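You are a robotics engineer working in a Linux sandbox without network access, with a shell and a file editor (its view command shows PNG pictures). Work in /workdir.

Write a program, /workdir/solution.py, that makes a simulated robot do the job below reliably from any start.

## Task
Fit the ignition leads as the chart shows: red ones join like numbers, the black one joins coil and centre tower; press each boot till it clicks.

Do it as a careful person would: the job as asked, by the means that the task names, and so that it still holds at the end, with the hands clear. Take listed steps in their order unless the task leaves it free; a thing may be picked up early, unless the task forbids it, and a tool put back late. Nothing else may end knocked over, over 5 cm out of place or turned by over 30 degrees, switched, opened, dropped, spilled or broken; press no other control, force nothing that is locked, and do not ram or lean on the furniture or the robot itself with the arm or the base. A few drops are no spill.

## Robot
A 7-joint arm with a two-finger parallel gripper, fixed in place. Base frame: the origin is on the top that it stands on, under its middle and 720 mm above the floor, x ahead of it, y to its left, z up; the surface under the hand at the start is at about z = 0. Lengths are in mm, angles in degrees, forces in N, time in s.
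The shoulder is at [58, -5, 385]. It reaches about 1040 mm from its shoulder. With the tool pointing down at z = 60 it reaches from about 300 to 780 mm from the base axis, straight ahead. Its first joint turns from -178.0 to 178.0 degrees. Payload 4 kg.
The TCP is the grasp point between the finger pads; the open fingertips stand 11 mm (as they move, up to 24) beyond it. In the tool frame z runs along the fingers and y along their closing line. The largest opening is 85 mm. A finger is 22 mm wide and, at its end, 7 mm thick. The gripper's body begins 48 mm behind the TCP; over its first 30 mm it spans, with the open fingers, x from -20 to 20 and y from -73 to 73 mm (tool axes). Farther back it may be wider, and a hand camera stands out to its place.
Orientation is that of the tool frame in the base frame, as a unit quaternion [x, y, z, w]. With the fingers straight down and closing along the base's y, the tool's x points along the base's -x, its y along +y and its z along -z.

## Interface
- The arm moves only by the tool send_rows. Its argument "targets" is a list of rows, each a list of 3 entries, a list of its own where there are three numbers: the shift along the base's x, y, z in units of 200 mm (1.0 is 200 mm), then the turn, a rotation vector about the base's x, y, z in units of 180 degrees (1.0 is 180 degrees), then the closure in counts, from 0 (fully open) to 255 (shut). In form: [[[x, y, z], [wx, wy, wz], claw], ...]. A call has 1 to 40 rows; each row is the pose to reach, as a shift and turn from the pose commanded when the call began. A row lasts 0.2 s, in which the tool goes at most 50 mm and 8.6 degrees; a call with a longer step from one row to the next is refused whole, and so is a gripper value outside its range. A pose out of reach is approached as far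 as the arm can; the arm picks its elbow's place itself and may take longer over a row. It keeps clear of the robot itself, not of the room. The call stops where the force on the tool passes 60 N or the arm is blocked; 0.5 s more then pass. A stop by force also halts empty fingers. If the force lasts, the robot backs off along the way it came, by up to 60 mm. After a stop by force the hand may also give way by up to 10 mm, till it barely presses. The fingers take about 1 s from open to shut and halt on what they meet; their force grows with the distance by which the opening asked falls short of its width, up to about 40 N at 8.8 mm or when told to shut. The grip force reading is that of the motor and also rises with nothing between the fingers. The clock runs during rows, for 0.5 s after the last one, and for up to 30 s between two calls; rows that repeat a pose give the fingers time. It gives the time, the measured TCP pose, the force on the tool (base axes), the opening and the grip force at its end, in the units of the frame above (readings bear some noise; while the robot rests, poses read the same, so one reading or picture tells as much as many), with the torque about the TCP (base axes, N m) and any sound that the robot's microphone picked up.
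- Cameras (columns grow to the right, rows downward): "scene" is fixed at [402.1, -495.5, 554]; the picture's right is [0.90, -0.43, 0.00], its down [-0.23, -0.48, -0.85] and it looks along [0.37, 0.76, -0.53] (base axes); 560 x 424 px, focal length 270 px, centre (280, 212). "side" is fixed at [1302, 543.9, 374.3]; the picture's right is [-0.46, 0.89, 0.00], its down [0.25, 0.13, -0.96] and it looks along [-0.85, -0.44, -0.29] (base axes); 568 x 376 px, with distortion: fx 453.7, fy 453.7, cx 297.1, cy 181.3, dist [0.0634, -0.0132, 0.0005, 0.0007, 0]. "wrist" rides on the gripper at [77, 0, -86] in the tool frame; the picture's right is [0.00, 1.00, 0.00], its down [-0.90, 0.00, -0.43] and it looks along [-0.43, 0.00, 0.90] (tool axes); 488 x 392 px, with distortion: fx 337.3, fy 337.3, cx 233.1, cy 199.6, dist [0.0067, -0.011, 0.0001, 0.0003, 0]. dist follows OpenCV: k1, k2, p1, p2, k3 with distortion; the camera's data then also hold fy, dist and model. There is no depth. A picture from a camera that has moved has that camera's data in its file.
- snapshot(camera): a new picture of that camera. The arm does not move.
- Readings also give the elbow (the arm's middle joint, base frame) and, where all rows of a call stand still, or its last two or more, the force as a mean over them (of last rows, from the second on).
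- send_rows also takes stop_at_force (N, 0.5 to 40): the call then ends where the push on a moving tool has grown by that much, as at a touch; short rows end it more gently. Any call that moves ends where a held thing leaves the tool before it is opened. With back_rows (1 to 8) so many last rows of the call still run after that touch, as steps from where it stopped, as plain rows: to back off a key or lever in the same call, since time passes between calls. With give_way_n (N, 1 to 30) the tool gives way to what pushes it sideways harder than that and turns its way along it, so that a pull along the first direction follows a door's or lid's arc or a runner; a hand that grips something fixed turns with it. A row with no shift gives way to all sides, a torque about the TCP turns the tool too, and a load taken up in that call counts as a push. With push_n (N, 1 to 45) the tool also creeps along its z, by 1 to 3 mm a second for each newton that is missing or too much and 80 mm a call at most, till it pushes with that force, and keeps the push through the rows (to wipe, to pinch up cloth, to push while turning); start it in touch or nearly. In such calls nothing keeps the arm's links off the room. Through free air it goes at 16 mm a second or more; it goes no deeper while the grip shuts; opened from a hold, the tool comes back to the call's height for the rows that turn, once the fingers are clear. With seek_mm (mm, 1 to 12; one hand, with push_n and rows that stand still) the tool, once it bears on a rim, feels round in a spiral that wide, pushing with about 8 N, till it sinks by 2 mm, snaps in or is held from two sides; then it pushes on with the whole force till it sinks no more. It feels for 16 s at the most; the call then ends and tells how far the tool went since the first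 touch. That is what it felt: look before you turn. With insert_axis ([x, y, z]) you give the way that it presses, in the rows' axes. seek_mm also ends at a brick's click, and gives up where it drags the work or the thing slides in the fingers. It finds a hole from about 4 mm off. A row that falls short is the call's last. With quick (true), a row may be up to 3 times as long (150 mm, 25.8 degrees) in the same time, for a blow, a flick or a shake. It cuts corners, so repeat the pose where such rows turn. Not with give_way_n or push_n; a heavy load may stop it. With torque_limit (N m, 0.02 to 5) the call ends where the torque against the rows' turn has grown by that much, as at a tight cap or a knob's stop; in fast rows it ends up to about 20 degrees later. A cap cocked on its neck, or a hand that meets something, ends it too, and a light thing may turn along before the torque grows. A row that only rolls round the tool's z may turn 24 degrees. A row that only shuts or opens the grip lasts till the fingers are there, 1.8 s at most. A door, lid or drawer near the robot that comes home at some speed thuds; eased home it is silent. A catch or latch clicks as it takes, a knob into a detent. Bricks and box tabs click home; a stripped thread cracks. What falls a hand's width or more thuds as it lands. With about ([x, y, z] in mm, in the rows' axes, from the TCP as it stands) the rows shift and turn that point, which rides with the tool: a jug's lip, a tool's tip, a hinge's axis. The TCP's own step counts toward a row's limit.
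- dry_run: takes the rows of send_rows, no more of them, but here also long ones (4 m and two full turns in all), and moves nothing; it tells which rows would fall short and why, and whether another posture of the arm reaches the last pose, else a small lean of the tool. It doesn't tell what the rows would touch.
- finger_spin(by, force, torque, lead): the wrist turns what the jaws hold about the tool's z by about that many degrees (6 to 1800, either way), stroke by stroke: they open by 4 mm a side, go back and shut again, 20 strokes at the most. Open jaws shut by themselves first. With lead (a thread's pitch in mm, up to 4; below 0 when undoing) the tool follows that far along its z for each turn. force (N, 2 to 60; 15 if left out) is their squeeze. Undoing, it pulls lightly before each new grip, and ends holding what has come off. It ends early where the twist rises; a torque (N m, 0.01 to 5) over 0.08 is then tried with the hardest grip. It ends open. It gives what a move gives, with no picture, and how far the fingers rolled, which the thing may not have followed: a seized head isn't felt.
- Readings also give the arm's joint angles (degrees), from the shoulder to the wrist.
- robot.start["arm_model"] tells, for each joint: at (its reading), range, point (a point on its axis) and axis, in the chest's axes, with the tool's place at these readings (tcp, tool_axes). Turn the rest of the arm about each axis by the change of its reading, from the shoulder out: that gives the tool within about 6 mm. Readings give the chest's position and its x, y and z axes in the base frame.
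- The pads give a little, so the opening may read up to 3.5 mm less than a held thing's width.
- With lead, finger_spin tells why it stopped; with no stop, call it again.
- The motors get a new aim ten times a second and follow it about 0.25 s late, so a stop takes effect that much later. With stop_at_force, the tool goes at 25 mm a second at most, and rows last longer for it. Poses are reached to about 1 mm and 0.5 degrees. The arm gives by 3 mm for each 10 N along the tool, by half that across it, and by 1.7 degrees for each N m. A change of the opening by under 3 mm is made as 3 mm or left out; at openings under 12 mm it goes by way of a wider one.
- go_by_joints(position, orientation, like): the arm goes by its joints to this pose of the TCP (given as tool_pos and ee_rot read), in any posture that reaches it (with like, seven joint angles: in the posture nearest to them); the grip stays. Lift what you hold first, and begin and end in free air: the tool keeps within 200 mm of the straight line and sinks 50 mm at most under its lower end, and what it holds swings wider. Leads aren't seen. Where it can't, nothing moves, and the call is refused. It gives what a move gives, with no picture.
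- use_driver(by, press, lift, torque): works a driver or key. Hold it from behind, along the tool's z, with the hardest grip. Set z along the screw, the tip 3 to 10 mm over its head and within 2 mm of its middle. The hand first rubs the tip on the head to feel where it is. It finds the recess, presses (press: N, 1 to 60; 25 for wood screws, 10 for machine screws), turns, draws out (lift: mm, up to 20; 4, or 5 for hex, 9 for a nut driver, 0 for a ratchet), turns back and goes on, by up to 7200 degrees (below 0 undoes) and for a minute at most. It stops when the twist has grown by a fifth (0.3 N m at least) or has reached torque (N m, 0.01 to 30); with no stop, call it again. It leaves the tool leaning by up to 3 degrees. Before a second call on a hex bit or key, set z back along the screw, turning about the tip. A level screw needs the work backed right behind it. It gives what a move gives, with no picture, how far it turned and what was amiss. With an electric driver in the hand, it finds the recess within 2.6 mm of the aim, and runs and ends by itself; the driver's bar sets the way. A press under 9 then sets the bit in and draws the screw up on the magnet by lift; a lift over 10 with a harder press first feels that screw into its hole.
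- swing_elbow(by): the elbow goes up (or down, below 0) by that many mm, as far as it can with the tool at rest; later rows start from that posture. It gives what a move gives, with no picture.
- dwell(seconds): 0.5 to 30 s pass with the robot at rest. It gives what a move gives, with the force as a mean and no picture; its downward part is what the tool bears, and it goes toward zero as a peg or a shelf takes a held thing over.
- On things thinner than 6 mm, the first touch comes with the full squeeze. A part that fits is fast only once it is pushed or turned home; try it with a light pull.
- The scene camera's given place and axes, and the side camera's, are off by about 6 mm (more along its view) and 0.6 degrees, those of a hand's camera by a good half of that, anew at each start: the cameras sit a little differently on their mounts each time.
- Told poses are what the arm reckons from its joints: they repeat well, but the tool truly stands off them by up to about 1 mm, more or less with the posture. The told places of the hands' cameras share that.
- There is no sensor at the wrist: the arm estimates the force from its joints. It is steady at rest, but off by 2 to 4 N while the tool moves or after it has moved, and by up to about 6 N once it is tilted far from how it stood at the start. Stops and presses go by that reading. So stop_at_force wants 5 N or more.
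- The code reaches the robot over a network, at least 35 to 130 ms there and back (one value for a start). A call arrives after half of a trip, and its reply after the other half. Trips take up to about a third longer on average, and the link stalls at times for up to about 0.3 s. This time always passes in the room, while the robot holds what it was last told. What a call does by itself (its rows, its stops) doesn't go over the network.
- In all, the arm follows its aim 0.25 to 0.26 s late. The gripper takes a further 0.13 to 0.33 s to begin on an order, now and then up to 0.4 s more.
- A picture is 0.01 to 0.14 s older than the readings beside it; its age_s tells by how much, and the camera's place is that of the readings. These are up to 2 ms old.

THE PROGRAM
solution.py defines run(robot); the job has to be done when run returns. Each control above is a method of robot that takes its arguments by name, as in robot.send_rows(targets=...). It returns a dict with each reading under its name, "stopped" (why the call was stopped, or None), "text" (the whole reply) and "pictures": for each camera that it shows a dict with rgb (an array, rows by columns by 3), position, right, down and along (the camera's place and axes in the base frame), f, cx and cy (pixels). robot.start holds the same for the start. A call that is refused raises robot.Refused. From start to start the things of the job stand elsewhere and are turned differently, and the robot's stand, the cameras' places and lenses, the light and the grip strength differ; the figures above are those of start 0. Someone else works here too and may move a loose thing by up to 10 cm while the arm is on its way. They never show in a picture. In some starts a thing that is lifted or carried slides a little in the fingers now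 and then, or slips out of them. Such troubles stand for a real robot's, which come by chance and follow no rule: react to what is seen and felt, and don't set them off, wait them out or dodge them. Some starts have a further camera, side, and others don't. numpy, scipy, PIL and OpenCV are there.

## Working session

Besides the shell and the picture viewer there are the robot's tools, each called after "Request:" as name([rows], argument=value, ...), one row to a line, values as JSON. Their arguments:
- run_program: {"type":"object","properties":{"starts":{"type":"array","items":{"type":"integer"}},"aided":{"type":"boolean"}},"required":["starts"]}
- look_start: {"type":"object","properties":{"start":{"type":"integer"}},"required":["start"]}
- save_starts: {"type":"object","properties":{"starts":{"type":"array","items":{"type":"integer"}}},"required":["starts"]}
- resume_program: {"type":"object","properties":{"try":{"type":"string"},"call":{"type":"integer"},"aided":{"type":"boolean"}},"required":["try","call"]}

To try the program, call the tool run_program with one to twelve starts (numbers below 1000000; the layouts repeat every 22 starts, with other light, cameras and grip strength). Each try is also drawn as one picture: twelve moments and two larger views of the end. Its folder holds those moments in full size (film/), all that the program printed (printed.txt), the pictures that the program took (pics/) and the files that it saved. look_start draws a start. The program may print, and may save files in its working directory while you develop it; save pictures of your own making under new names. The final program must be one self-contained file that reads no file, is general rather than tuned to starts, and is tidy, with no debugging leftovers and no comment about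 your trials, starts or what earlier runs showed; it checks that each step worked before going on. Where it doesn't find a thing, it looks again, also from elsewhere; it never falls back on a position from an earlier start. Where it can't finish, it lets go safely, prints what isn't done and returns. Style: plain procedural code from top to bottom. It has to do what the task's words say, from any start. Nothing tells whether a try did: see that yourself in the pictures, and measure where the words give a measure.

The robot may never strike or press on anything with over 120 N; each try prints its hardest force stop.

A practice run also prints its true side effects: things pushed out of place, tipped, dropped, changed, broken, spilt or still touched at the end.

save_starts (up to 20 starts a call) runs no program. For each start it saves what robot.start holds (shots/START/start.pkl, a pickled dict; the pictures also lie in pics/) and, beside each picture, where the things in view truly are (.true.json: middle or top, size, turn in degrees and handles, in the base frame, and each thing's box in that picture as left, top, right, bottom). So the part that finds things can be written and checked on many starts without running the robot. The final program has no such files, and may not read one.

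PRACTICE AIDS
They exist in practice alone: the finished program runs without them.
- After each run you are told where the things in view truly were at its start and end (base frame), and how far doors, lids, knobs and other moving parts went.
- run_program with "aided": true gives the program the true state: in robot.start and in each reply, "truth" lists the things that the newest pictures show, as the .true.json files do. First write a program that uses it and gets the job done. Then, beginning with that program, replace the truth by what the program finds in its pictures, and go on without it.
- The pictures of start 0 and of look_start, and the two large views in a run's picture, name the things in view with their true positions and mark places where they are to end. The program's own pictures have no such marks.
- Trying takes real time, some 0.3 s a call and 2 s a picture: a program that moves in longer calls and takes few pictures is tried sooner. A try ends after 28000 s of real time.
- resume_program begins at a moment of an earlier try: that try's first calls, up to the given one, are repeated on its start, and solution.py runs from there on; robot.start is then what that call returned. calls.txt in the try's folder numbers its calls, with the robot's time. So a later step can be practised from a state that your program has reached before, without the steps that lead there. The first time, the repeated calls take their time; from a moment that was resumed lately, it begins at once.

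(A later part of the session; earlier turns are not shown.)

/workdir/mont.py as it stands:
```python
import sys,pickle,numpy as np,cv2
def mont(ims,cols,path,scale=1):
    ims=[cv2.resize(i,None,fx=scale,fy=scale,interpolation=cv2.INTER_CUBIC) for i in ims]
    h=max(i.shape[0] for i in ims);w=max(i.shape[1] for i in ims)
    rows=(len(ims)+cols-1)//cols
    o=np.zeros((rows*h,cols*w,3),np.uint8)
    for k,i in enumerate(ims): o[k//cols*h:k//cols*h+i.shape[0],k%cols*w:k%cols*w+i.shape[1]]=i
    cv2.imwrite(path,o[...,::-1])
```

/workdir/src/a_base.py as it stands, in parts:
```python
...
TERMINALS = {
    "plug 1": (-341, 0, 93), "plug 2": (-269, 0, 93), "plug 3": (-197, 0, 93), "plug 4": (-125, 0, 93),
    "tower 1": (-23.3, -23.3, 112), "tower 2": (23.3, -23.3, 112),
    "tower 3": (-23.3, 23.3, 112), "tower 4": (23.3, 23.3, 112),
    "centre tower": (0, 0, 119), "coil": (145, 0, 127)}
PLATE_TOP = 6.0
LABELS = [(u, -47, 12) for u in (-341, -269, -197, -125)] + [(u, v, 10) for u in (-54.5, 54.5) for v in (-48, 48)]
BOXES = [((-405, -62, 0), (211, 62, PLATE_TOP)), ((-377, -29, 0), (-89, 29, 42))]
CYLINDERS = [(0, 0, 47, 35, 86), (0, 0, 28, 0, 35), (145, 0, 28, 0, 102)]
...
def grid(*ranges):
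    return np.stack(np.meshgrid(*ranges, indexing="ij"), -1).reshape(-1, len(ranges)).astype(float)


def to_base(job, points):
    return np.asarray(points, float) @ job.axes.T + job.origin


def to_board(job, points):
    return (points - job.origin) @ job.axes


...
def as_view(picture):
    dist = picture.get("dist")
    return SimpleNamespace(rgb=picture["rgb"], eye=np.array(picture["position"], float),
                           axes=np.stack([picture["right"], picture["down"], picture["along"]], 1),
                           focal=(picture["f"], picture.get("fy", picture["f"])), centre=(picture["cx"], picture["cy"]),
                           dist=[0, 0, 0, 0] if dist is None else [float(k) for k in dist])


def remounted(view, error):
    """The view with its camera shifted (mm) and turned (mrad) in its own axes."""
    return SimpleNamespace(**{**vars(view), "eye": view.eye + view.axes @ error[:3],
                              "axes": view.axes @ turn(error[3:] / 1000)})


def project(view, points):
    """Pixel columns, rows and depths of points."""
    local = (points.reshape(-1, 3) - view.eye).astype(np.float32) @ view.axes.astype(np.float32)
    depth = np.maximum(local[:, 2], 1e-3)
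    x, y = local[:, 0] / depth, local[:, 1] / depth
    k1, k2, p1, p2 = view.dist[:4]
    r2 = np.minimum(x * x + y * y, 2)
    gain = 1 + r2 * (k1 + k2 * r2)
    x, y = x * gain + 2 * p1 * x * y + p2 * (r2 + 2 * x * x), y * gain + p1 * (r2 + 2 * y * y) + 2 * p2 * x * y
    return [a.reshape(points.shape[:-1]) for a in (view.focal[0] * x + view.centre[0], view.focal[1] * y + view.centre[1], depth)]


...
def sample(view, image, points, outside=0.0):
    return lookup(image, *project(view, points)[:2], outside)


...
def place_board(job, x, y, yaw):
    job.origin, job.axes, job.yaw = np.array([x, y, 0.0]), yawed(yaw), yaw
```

View /workdir/m.png

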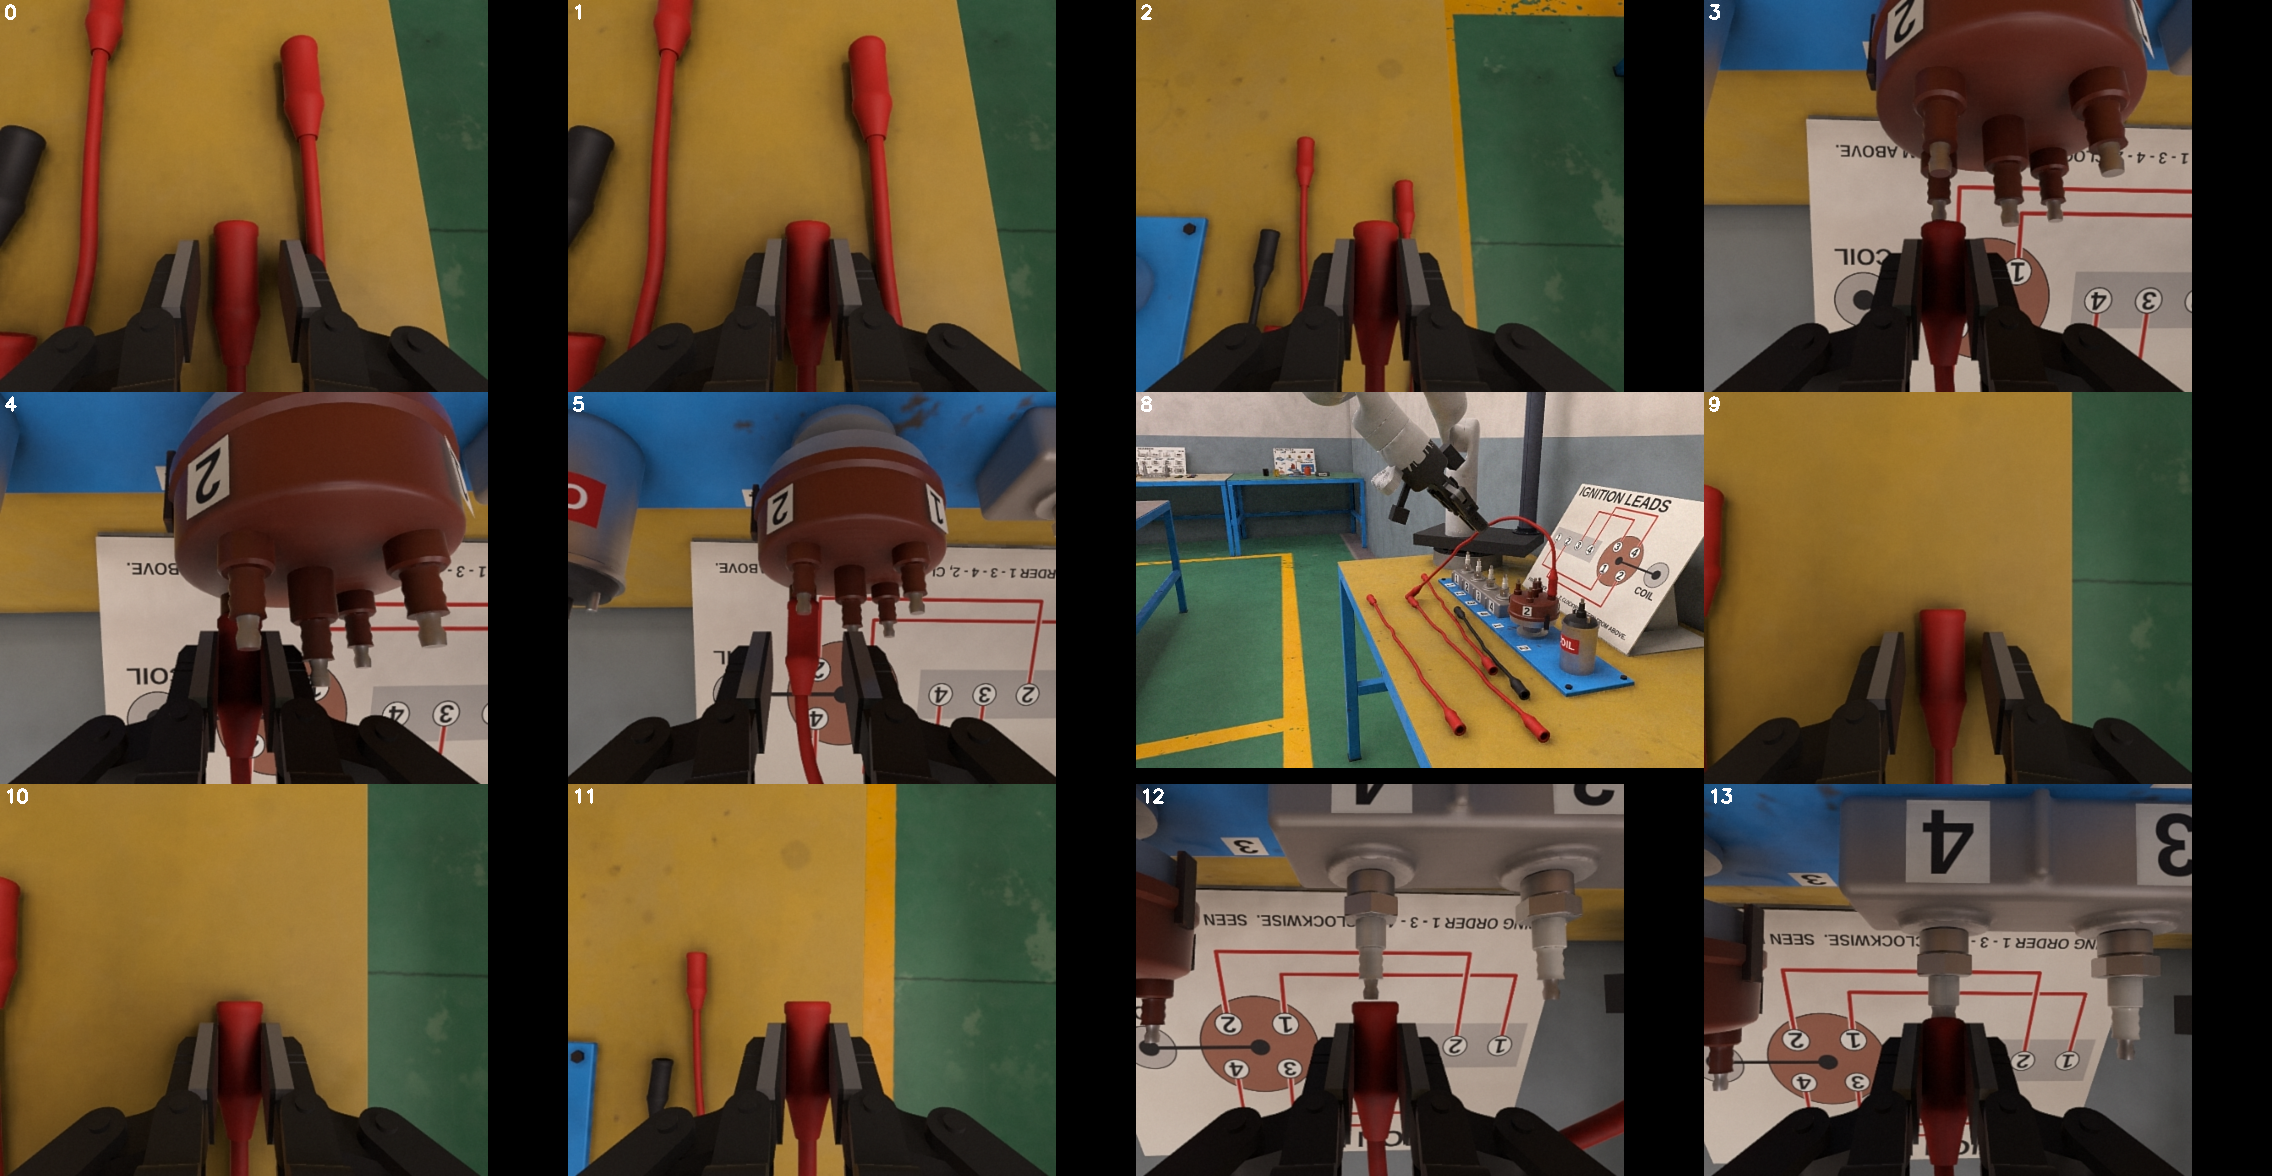

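```bash
cd /workdir && cat > src/b_board.py <<'E'


def plate_patch(job, view, image, u, v, half, step):
    """A square of the plate round a board point, as seen from straight above."""
    offsets = np.arange(-half, half + step / 2, step)
    points = (grid(offsets, offsets, [0]) + (u, v, PLATE_TOP)).reshape(len(offsets), -1, 3)
    return sample(view, image, to_base(job, points), np.nan)


def spot_labels(job, view, reach):
    """The white number labels that a view shows within reach of their places: (index, column, row)."""
    white = view.rgb.min(2).astype(np.float32)
    step, found = 0.5, []
    for k, (u, v, half) in enumerate(LABELS):
        if hidden(job, view, to_base(job, grid([u - half, u + half], [v - half, v + half], [PLATE_TOP]))).any():
            continue
        patch = plate_patch(job, view, white, u, v, half + 3 + reach, step)
        if np.isnan(patch).any():
            continue
        a, b = np.meshgrid(*[np.arange(-half - 3, half + 3.1, step)] * 2)
        beyond = np.maximum(np.abs(a), np.abs(b)) - half
        edge = np.float32(-np.sign(beyond) * (np.abs(beyond) < 2.6))
        sides = [cv2.matchTemplate(patch, edge * (side > 0) * (np.abs(along) < half - 1) / (10 * half / step), cv2.TM_CCORR)
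                 for side, along in ((a, b), (-a, b), (b, a), (-b, a))]
        score = cv2.resize(sum(sides) + 2 * np.min(sides, 0), None, fx=5, fy=5, interpolation=cv2.INTER_CUBIC)
        i, j = np.unravel_index(score.argmax(), score.shape)
        if min(side[i // 5, j // 5] for side in sides) > 0.22 * patch.max():
            seen = (u + (i - 2) * step / 5 - reach, v + (j - 2) * step / 5 - reach, PLATE_TOP)
            found.append((k, *project(view, to_base(job, seen))[:2]))
    return found


def calibrate(job, raw_views):
    """Fit the board's place and the hand camera's mounting to the labels. False if they don't fit."""
    places = np.array([(u, v, PLATE_TOP) for u, v, _ in LABELS])

    def misses(x, spots):
        place_board(job, *x[:3])
        errors = [np.stack(project(remounted(view, x[3:]), to_base(job, places[seen[:, 0].astype(int)]), float)[:2], 1) - seen[:, 1:]
                  for view, seen in zip(raw_views, spots) if len(seen)]
        return np.concatenate([np.concatenate(errors).ravel(), x[3:] / (15, 15, 15, 25, 25, 25)])

    x = np.r_[job.origin[:2], job.yaw, np.zeros(6)]
    for reach in (18, 8, 3):
        spots = [np.array(spot_labels(job, remounted(view, x[3:]), reach), float) for view in raw_views]
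        if sum(map(len, spots)) < 8:
            return False
        x = least_squares(misses, x, args=(spots,), loss="cauchy", f_scale=reach / 6).x
        errors = np.abs(misses(x, spots)[:-6])
    job.mount_error = x[3:]
    job.dbg = (len(errors) // 2, np.median(errors), errors.max())
    return np.median(errors) < 0.6 and len(errors) >= 32
E
python - <<'E'
import re
s=open('/workdir/src/a_base.py').read()
s=s.replace('''def project(view, points):
    """Pixel columns, rows and depths of points."""
    local = (points.reshape(-1, 3) - view.eye).astype(np.float32) @ view.axes.astype(np.float32)''','''def project(view, points, kind=np.float32):
    """Pixel columns, rows and depths of points."""
    local = (points.reshape(-1, 3) - view.eye).astype(kind) @ view.axes.astype(kind)''')
s+='''

def board_depth(job, eye, rays):
    """How far along each ray the first part of the board lies, in lengths of that ray."""
    eye, rays = to_board(job, eye), (rays @ job.axes + 1e-9).astype(np.float32)
    depth = np.full(rays.shape[:-1], 1e5, np.float32)
    flat = (rays[..., :2] ** 2).sum(-1)
    for low, high in BOXES[1:]:
        ends = np.float32(low - eye) / rays, np.float32(high - eye) / rays
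        enter, leave = np.minimum(*ends).max(-1), np.maximum(*ends).min(-1)
        depth = np.where((enter < leave) & (enter > 0), np.minimum(depth, enter), depth)
    for u, v, radius, low, high in CYLINDERS + [(u, v, 6, 0, z) for u, v, z in TERMINALS.values()]:
        offset = np.float32((u, v) - eye[:2])
        middle = rays[..., :2] @ offset / flat
        chord = np.sqrt(np.maximum(middle ** 2 - (offset @ offset - radius ** 2) / flat, 0))
        ends = np.float32(low - eye[2]) / rays[..., 2], np.float32(high - eye[2]) / rays[..., 2]
        enter, leave = np.maximum(middle - chord, np.minimum(*ends)), np.minimum(middle + chord, np.maximum(*ends))
        depth = np.where((enter < leave) & (enter > 0), np.minimum(depth, enter), depth)
    return depth


def hidden(job, view, points):
    return board_depth(job, view.eye, points - view.eye) < 0.99
'''
open('/workdir/src/a_base.py','w').write(s)
E
cat > dev/lib.py <<'E'
import sys,glob,pickle,time
sys.path[:0]=['/workdir','/workdir/dev']
from mont import mont
for f in sorted(glob.glob('/workdir/src/[a-y]_*.py')): exec(compile(open(f).read(),f,'exec'))
np.set_printoptions(suppress=True,precision=1,linewidth=200)
E
cat > dev/t5.py <<'E'
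from lib import *
ims=[]
for s in (2,3,5,7,9,12):
    L=pickle.load(open(f'runs/010_start{s}/log.pkl','rb')); b=pickle.load(open(f'runs/010_start{s}/b.pkl','rb'))
    job=SimpleNamespace(); place_board(job,*b[1:]); V=[as_view(p) for p in L]
    t=time.time(); ok=calibrate(job,V); print(s,ok,np.array(b[1:]),job.origin,job.yaw,job.mount_error,job.dbg,time.time()-t)
    pickle.dump(job,open(f'runs/010_start{s}/job.pkl','wb'))
    for k,c in ((4,(0,0)),(2,(0,0)),(6,(-160,0)),(4,(145,0))):
        v=remounted(V[k],job.mount_error)
        z={0:112,-160:93,145:127}[c[0]]
        o=np.arange(-45,45,.25); P=(grid(o,o,[0])+(*c,z)).reshape(len(o),-1,3)
        im=sample(v,v.rgb,to_base(job,P)).copy()
        for n,p in TERMINALS.items():
            p=to_base(job,p); q=v.eye+(p-v.eye)*(z-v.eye[2])/(p[2]-v.eye[2]); q=to_board(job,q)
            cv2.circle(im,(int(round((q[1]-c[1]+45)*4)),int(round((q[0]-c[0]+45)*4))),13,(0,255,0),1)
        ims.append(im)
mont(ims,8,'m.png',.68)
E
python dev/t5.py
```

```text
2 True [ 332 -272  135] [ 335.4 -273.     0. ] 135.33756713391034 [-0.2  4.4  5.6  1.  -0.3 -6.5] (40, np.float64(0.2104281740415388), np.float64(0.8712040666951282)) 0.40151405334472656
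3 True [468 336  45] [468.4 337.8   0. ] 45.190334908936535 [-1.3 -1.4 -4.5 -1.5  2.1 -0. ] (40, np.float64(0.26411780174071), np.float64(0.8882901306651547)) 0.38710641860961914
5 True [476 336  45] [469.9 336.2   0. ] 45.39601752558423 [ 1.5 -2.3  5.6  6.1  4.2 -2.2] (40, np.float64(0.24683988328104078), np.float64(0.8572869121354358)) 0.39162230491638184
7 True [ 332 -272  135] [ 334.4 -273.1    0. ] 135.29370803164014 [-1.7 -1.4  0.3 -1.2  3.9  4.3] (40, np.float64(0.2472312630931981), np.float64(1.293035952863022)) 0.3918578624725342
9 True [236 376 225] [237.3 371.    0. ] 225.45722932493285 [-1.8 -0.9 -4.2 -3.6  8.  -0.7] (41, np.float64(0.21162545849063008), np.float64(1.2261515658974815)) 0.3961324691772461
12 True [436 -96 180] [ 430.6 -105.7    0. ] 180.306955706386 [-0.5 -0.6 -4.8 -3.3  2.1  2.1] (34, np.float64(0.25324236132806277), np.float64(3.246541126021725)) 0.40592408180236816
```

View /workdir/m.png

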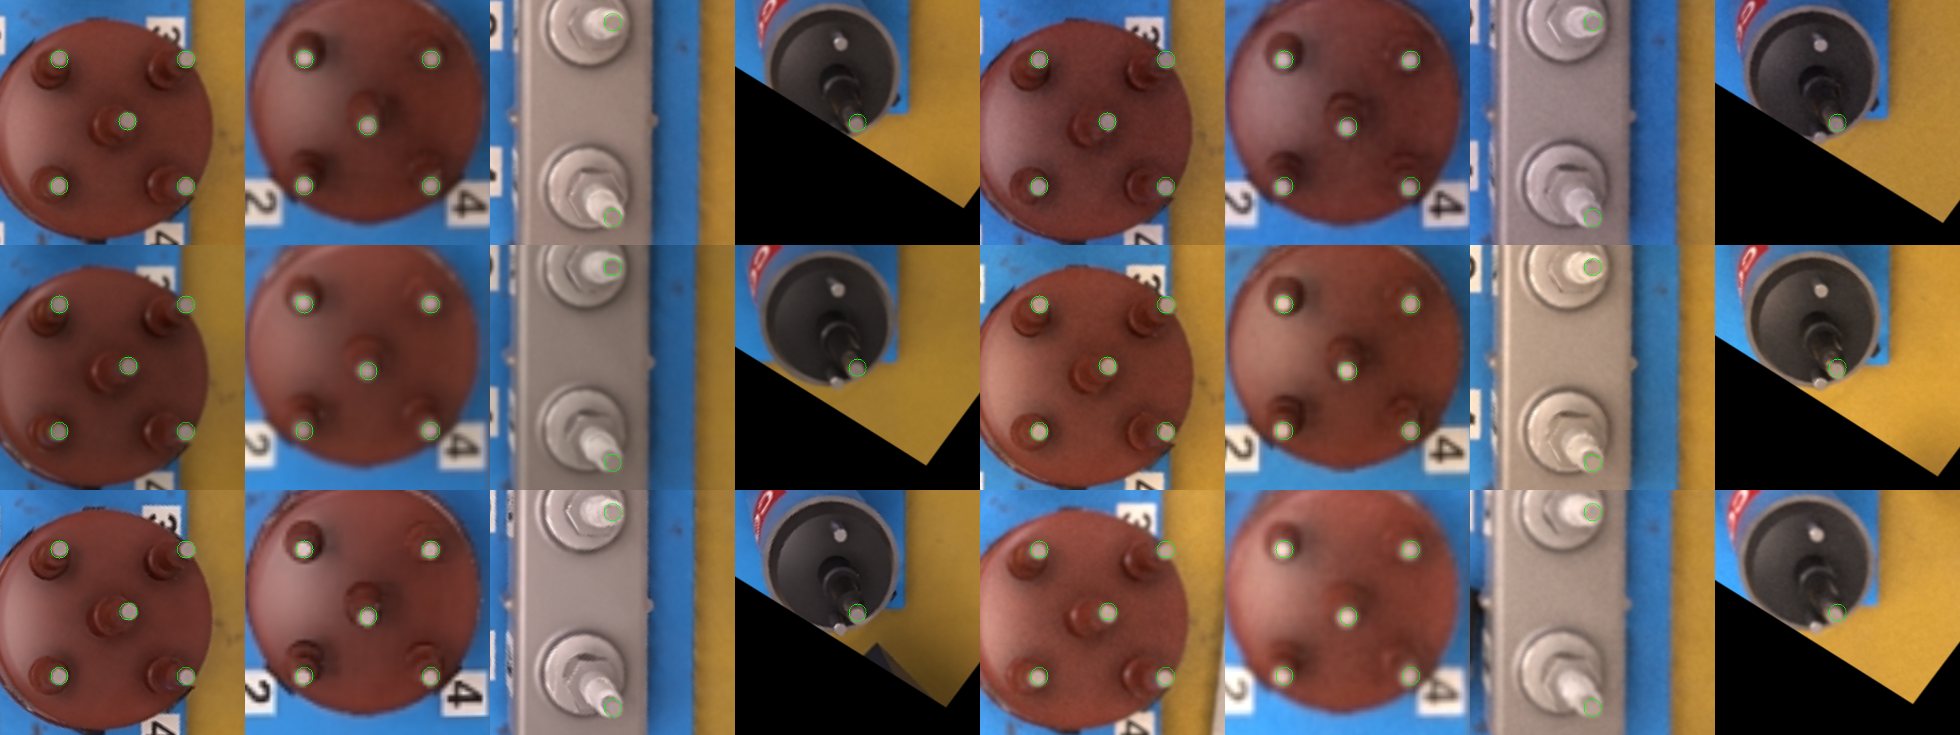

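```bash
cd /workdir && cat > dev/t6.py <<'E'
from lib import *
D=[]
for s in (2,3,5,7,9,12):
    L=pickle.load(open(f'runs/010_start{s}/log.pkl','rb')); job=pickle.load(open(f'runs/010_start{s}/job.pkl','rb'))
    V=[as_view(p) for p in L]
    spots=[np.array(spot_labels(job,remounted(v,job.mount_error),3),float) for v in V]
    D.append((job,V,spots,np.r_[job.origin[:2],round(job.yaw),job.mount_error]))
P0=np.array([(u,v,6.) for u,v,_ in LABELS])
def res(x):
    P=P0+x[:24].reshape(8,3); out=[x[:24]/30, 10*x[12:24].reshape(4,3).mean(0)[:2],10*x[2:24:3].mean()[None]]
    for k,(job,V,spots,x0) in enumerate(D):
        y=x[24+9*k:33+9*k]; place_board(job,y[0],y[1],x0[2]+y[2]); out.append(y[2:3]*30); out.append(y[3:]/20)
        for v,s in zip(V,spots):
            if len(s): out.append((np.stack(project(remounted(v,y[3:]),to_base(job,P[s[:,0].astype(int)]),float)[:2],1)-s[:,1:]).ravel())
    return np.concatenate(out)
x=np.r_[np.zeros(24),np.concatenate([d[3]*[1,1,0,1,1,1,1,1,1] for d in D])]
s=least_squares(res,x,loss='cauchy',f_scale=.5); np.set_printoptions(precision=2)
print(P0+s.x[:24].reshape(8,3)); print(s.x[24:].reshape(-1,9)); print(np.median(np.abs(s.fun)))
E
python dev/t6.py
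```

```text
[[-340.    -49.34    7.62]
 [-268.    -49.31    7.61]
 [-195.94  -49.17    7.53]
 [-123.84  -49.22    7.53]
 [ -54.53  -49.05    7.46]
 [ -54.78   46.67    7.82]
 [  55.12  -49.08    7.31]
 [  54.18   51.45   -4.86]]
[[ 335.04 -274.24    0.     -0.02    4.82    5.2     1.12   -0.13   -5.38]
 [ 467.17  338.44   -0.     -1.13   -0.52   -5.18   -0.46    1.54   -0.9 ]
 [ 468.85  336.46    0.      1.68   -1.78    4.91    6.75    4.32   -0.04]
 [ 334.04 -274.38   -0.     -1.52   -0.77   -0.24   -0.67    3.93    4.7 ]
 [ 238.27  370.8     0.     -1.89   -0.56   -4.01   -3.66    8.92    2.29]
 [ 430.88 -106.74    0.     -0.28    0.09   -5.37   -2.64    1.89    3.49]]
0.11098032948433456
```

```bash
cd /workdir && sed -i 's/^LABELS = .*/LABELS = [(u, -48, 12) for u in (-340, -268, -196, -124)] + [(u, v, 10) for u in (-54.5, 54.5) for v in (-48, 48)]/; s/"plug 1": (-341, 0, 93), "plug 2": (-269, 0, 93), "plug 3": (-197, 0, 93), "plug 4": (-125, 0, 93)/"plug 1": (-340, 0, 93), "plug 2": (-268, 0, 93), "plug 3": (-196, 0, 93), "plug 4": (-124, 0, 93)/' src/a_base.py && cat > dev/t6.py <<'E'
from lib import *
D=[]
for s in (2,3,5,7,9,12):
    L=pickle.load(open(f'runs/010_start{s}/log.pkl','rb')); job=pickle.load(open(f'runs/010_start{s}/job.pkl','rb'))
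    V=[as_view(p) for p in L]; calibrate(job,V); print(job.origin,job.yaw,job.mount_error,job.dbg)
    spots=[np.array(spot_labels(job,remounted(v,job.mount_error),3),float) for v in V]
    D.append((job,V,spots,np.r_[job.origin[:2],round(job.yaw),job.mount_error]))
P0=np.array([(u,v,6.) for u,v,_ in LABELS])
def res(x):
    P=P0+[0,0,x[0]]; out=[x[:24]/30]
    for k,(job,V,spots,x0) in enumerate(D):
        y=x[24+9*k:33+9*k]; place_board(job,y[0],y[1],x0[2]+y[2]); out.append(y[3:]/20)
        for v,s in zip(V,spots):
            if len(s): out.append((np.stack(project(remounted(v,y[3:]),to_base(job,P[s[:,0].astype(int)]),float)[:2],1)-s[:,1:]).ravel())
    return np.concatenate(out)
x=np.r_[np.zeros(24),np.concatenate([d[3]*[1,1,0,1,1,1,1,1,1] for d in D])]
s=least_squares(res,x,loss='cauchy',f_scale=.5); np.set_printoptions(precision=2)
print(s.x[0]); print(s.x[24:].reshape(-1,9)); print(np.median(np.abs(s.fun)))
E
python dev/t6.py; python dev/t5.py >/dev/null
```

```text
[ 335.4 -273.6    0. ] 135.17616260933787 [ 0.   3.9  7.1 -0.7 -0.7 -7.6] (40, np.float64(0.16149021519412088), np.float64(0.7728773911586586))
[467.9 337.8   0. ] 44.98560990170522 [-1.2 -1.3 -3.2 -1.9  2.  -0.4] (40, np.float64(0.20810706099727838), np.float64(0.856687793739809))
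[469.4 336.2   0. ] 45.20533074105004 [ 1.9 -2.5  6.7  5.3  3.4 -2.7] (40, np.float64(0.20380340464215863), np.float64(0.89664692101951))
[ 334.5 -273.7    0. ] 135.08566383245184 [-1.5 -1.9  1.4 -2.8  3.7  3.8] (40, np.float64(0.15902608194271295), np.float64(1.0167432442635516))
[237.7 371.1   0. ] 225.26033896923403 [-1.6 -1.5 -2.9 -5.2  7.6 -1.1] (41, np.float64(0.19240889587578636), np.float64(0.9016356299188573))
[ 431. -106.    0.] 180.07001606443436 [-0.2 -1.4 -3.4 -5.5  2.1  2.6] (34, np.float64(0.21007270358924757), np.float64(3.0948915157930514))
1.6174894906652033
[[ 335.6  -273.47    0.06   -0.08    4.73    5.67    0.5    -0.04   -5.92]
 [ 467.96  337.59   -0.12   -1.12   -0.58   -4.74   -0.99    2.18    1.14]
 [ 469.58  336.      0.09    1.93   -1.64    5.21    6.56    3.51   -0.89]
 [ 334.67 -273.55   -0.03   -1.45   -0.67    0.12   -0.9     3.88    5.49]
 [ 237.61  371.25    0.16   -1.72   -0.14   -4.1    -3.21    8.2     0.33]
 [ 430.73 -105.81    0.05   -0.38    0.21   -4.98   -2.87    1.96    2.85]]
0.1178321464930292
```

View /workdir/m.png

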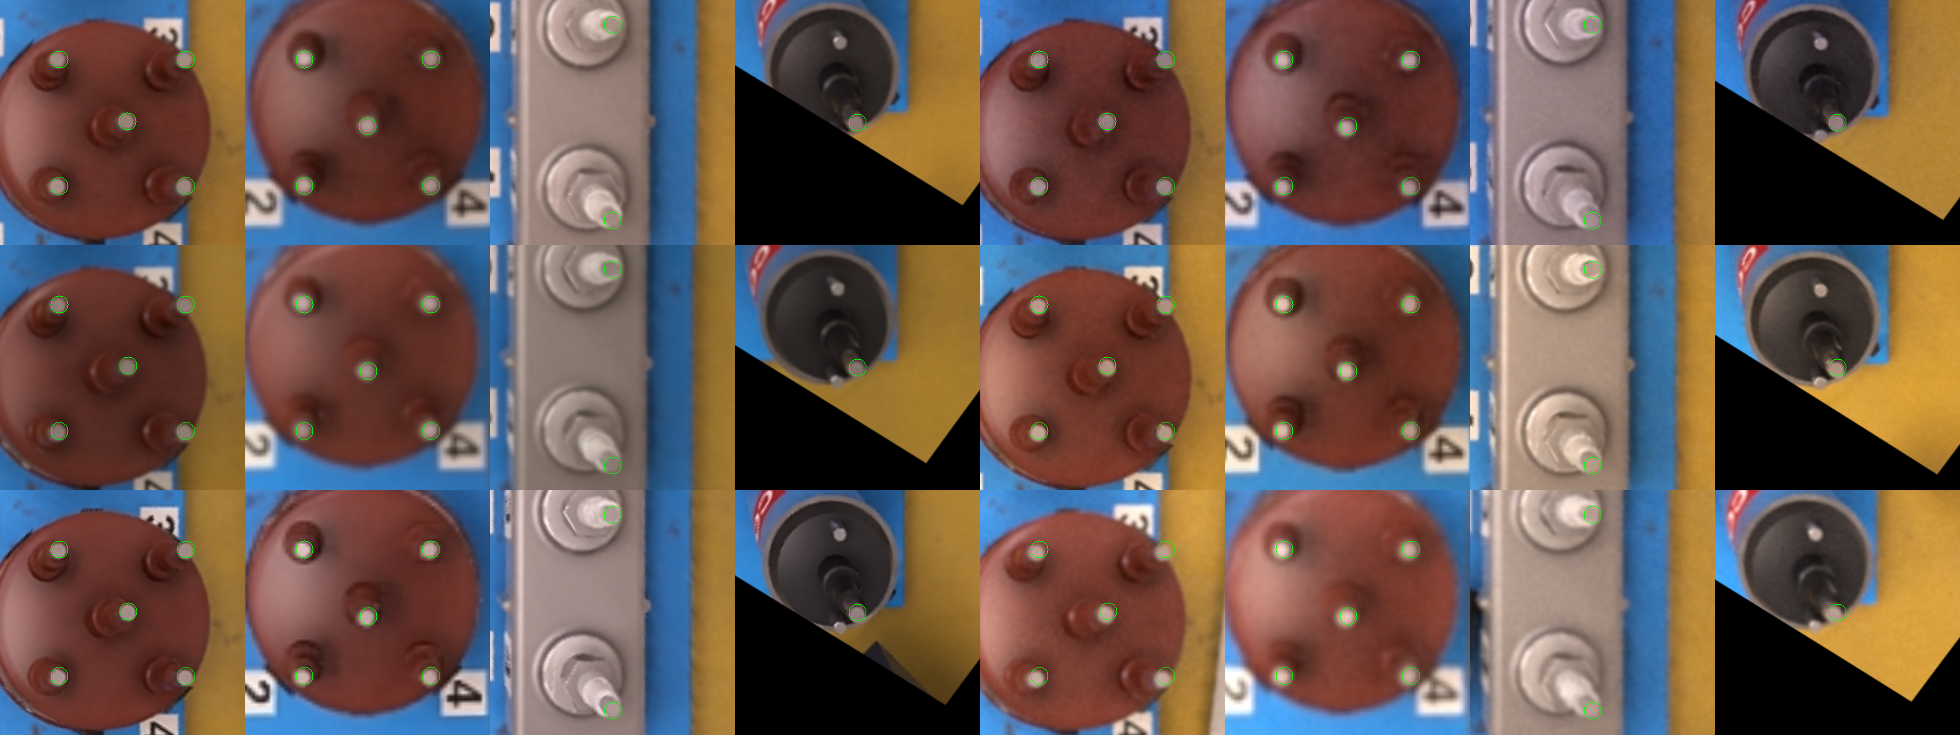

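```bash
cd /workdir && sed -i 's/^PLATE_TOP = .*/PLATE_TOP = 7.4/' src/a_base.py && python dev/t5.py && cat > dev/t7.py <<'E'
from lib import *
for s in (2,3,5,7,9,12):
    L=pickle.load(open(f'runs/010_start{s}/log.pkl','rb')); job=pickle.load(open(f'runs/010_start{s}/job.pkl','rb'))
    print('--',s)
    for k in (0,2,5):
        v=remounted(as_view(L[k]),job.mount_error); im=v.rgb.astype(np.float32)
        out=[]
        for col in ('red','black'):
            P=np.array([t['centre'] for t in L[2]['truth'] if t['name']==col+' lead boot'],float)
            c=sample(v,im,P,np.nan); out.append(np.nanmedian(c,0))
        out.append(np.nanmedian(sample(v,im,to_base(job,grid(np.arange(-25,25,3),np.arange(-25,25,3),[84])),np.nan),0))
        out.append(np.nanmedian(sample(v,im,to_base(job,grid(np.arange(-300,100,9),np.arange(-220,-70,5),[0])),np.nan),0))
        out.append(np.nanmedian(sample(v,im,to_base(job,grid(np.arange(70,110,3),np.arange(-55,0,5),[7])),np.nan),0))
        out.append(np.nanpercentile(sample(v,im,to_base(job,grid(np.arange(-205,-186,1),np.arange(-58,-38,1),[7])),np.nan),80,axis=0))
        print(' | '.join(n+' %3d %3d %3d'%tuple(np.nan_to_num(o)) for n,o in zip(('red','blk','cap','bench','plate','white'),out)))
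E
python dev/t7.py 2>/dev/null
```

```text
2 True [ 332 -272  135] [ 335.6 -273.5    0. ] 135.10953078166548 [-0.1  4.5  5.8  0.2 -0.1 -6.6] (40, np.float64(0.13321698183740693), np.float64(0.8640289148531934)) 0.5108532905578613
3 True [468 336  45] [468.  337.6   0. ] 44.91406476356091 [-1.  -0.8 -4.7 -1.1  1.8  0.8] (40, np.float64(0.16016108597321477), np.float64(0.6667003463316235)) 0.4643545150756836
5 True [476 336  45] [469.6 336.    0. ] 45.14239608719687 [ 1.8 -1.8  5.3  6.6  3.8 -1.7] (40, np.float64(0.13661182711786068), np.float64(0.8044340458043848)) 0.4607663154602051
7 True [ 332 -272  135] [ 334.7 -273.5    0. ] 134.98173491142558 [-1.6 -0.7  0.1 -0.8  4.1  5.4] (40, np.float64(0.1590931635435311), np.float64(0.960412587473769)) 0.4264719486236572
9 True [236 376 225] [237.6 371.2   0. ] 225.15086793278465 [-1.6 -0.6 -3.8 -4.   8.1  0.5] (41, np.float64(0.11473011114604503), np.float64(0.653219652045351)) 0.44126176834106445
12 True [436 -96 180] [ 430.8 -105.8    0. ] 179.9941796409451 [-0.2 -0.1 -4.6 -3.6  2.   3.6] (34, np.float64(0.17038162044853067), np.float64(2.9097569140637347)) 0.45795178413391113
-- 2
red 188  41  35 | blk  48  42  42 | cap  82  37  29 | bench 166 116  49 | plate  44 117 183 | white 206 189 179
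red 169  37  31 | blk  43  38  37 | cap  90  45  37 | bench 172 123  61 | plate  54 125 191 | white 217 198 188
red 190  40  33 | blk  57  51  52 | cap  75  34  27 | bench 155 103  46 | plate  42 113 179 | white 226 205 192
-- 3
red 181  40  40 | blk  48  42  46 | cap  77  35  30 | bench 161 116  53 | plate  43 115 193 | white 195 180 183
red 189  46  44 | blk  52  46  50 | cap  93  48  43 | bench 177 132  72 | plate  58 130 213 | white 221 202 205
red 178  38  35 | blk  53  47  53 | cap  72  33  30 | bench 173 125  58 | plate  43 115 194 | white 228 206 208
-- 5
red 185  41  33 | blk  50  45  44 | cap  80  38  30 | bench 159 112  48 | plate  45 123 192 | white 204 191 183
red 166  38  33 | blk  46  42  41 | cap  95  49  40 | bench 177 127  64 | plate  56 138 213 | white 226 213 202
red 161  35  29 | blk  52  48  47 | cap  70  33  25 | bench 150 109  46 | plate  41 113 177 | white 203 190 178
-- 7
red 219  53  43 | blk  60  52  47 | cap  89  41  29 | bench 186 130  52 | plate  53 135 196 | white 222 202 183
red 201  48  37 | blk  57  48  45 | cap 102  52  40 | bench 195 141  66 | plate  66 146 207 | white 242 219 196
red 233  53  41 | blk  67  58  55 | cap  85  39  28 | bench 193 139  55 | plate  53 134 197 | white 253 230 204
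-- 9
red 220  53  48 | blk  59  53  54 | cap  91  43  36 | bench 187 137  63 | plate  51 138 217 | white 235 220 217
red 186  42  38 | blk  48  42  44 | cap 101  51  44 | bench 191 144  77 | plate  62 144 220 | white 237 222 220
red 230  54  47 | blk  68  61  65 | cap  89  43  36 | bench 196 148  68 | plate  52 141 223 | white 254 245 240
-- 12
red 245  66  59 | blk  63  56  56 | cap 101  48  37 | bench 206 149  63 | plate  57 148 227 | white 245 231 218
red 235  62  55 | blk  62  56  54 | cap 122  63  52 | bench 233 172  86 | plate  74 170 252 | white 254 252 242
red 207  48  41 | blk  66  57  60 | cap  91  43  34 | bench 207 153  64 | plate  53 139 216 | white 254 239 223
```

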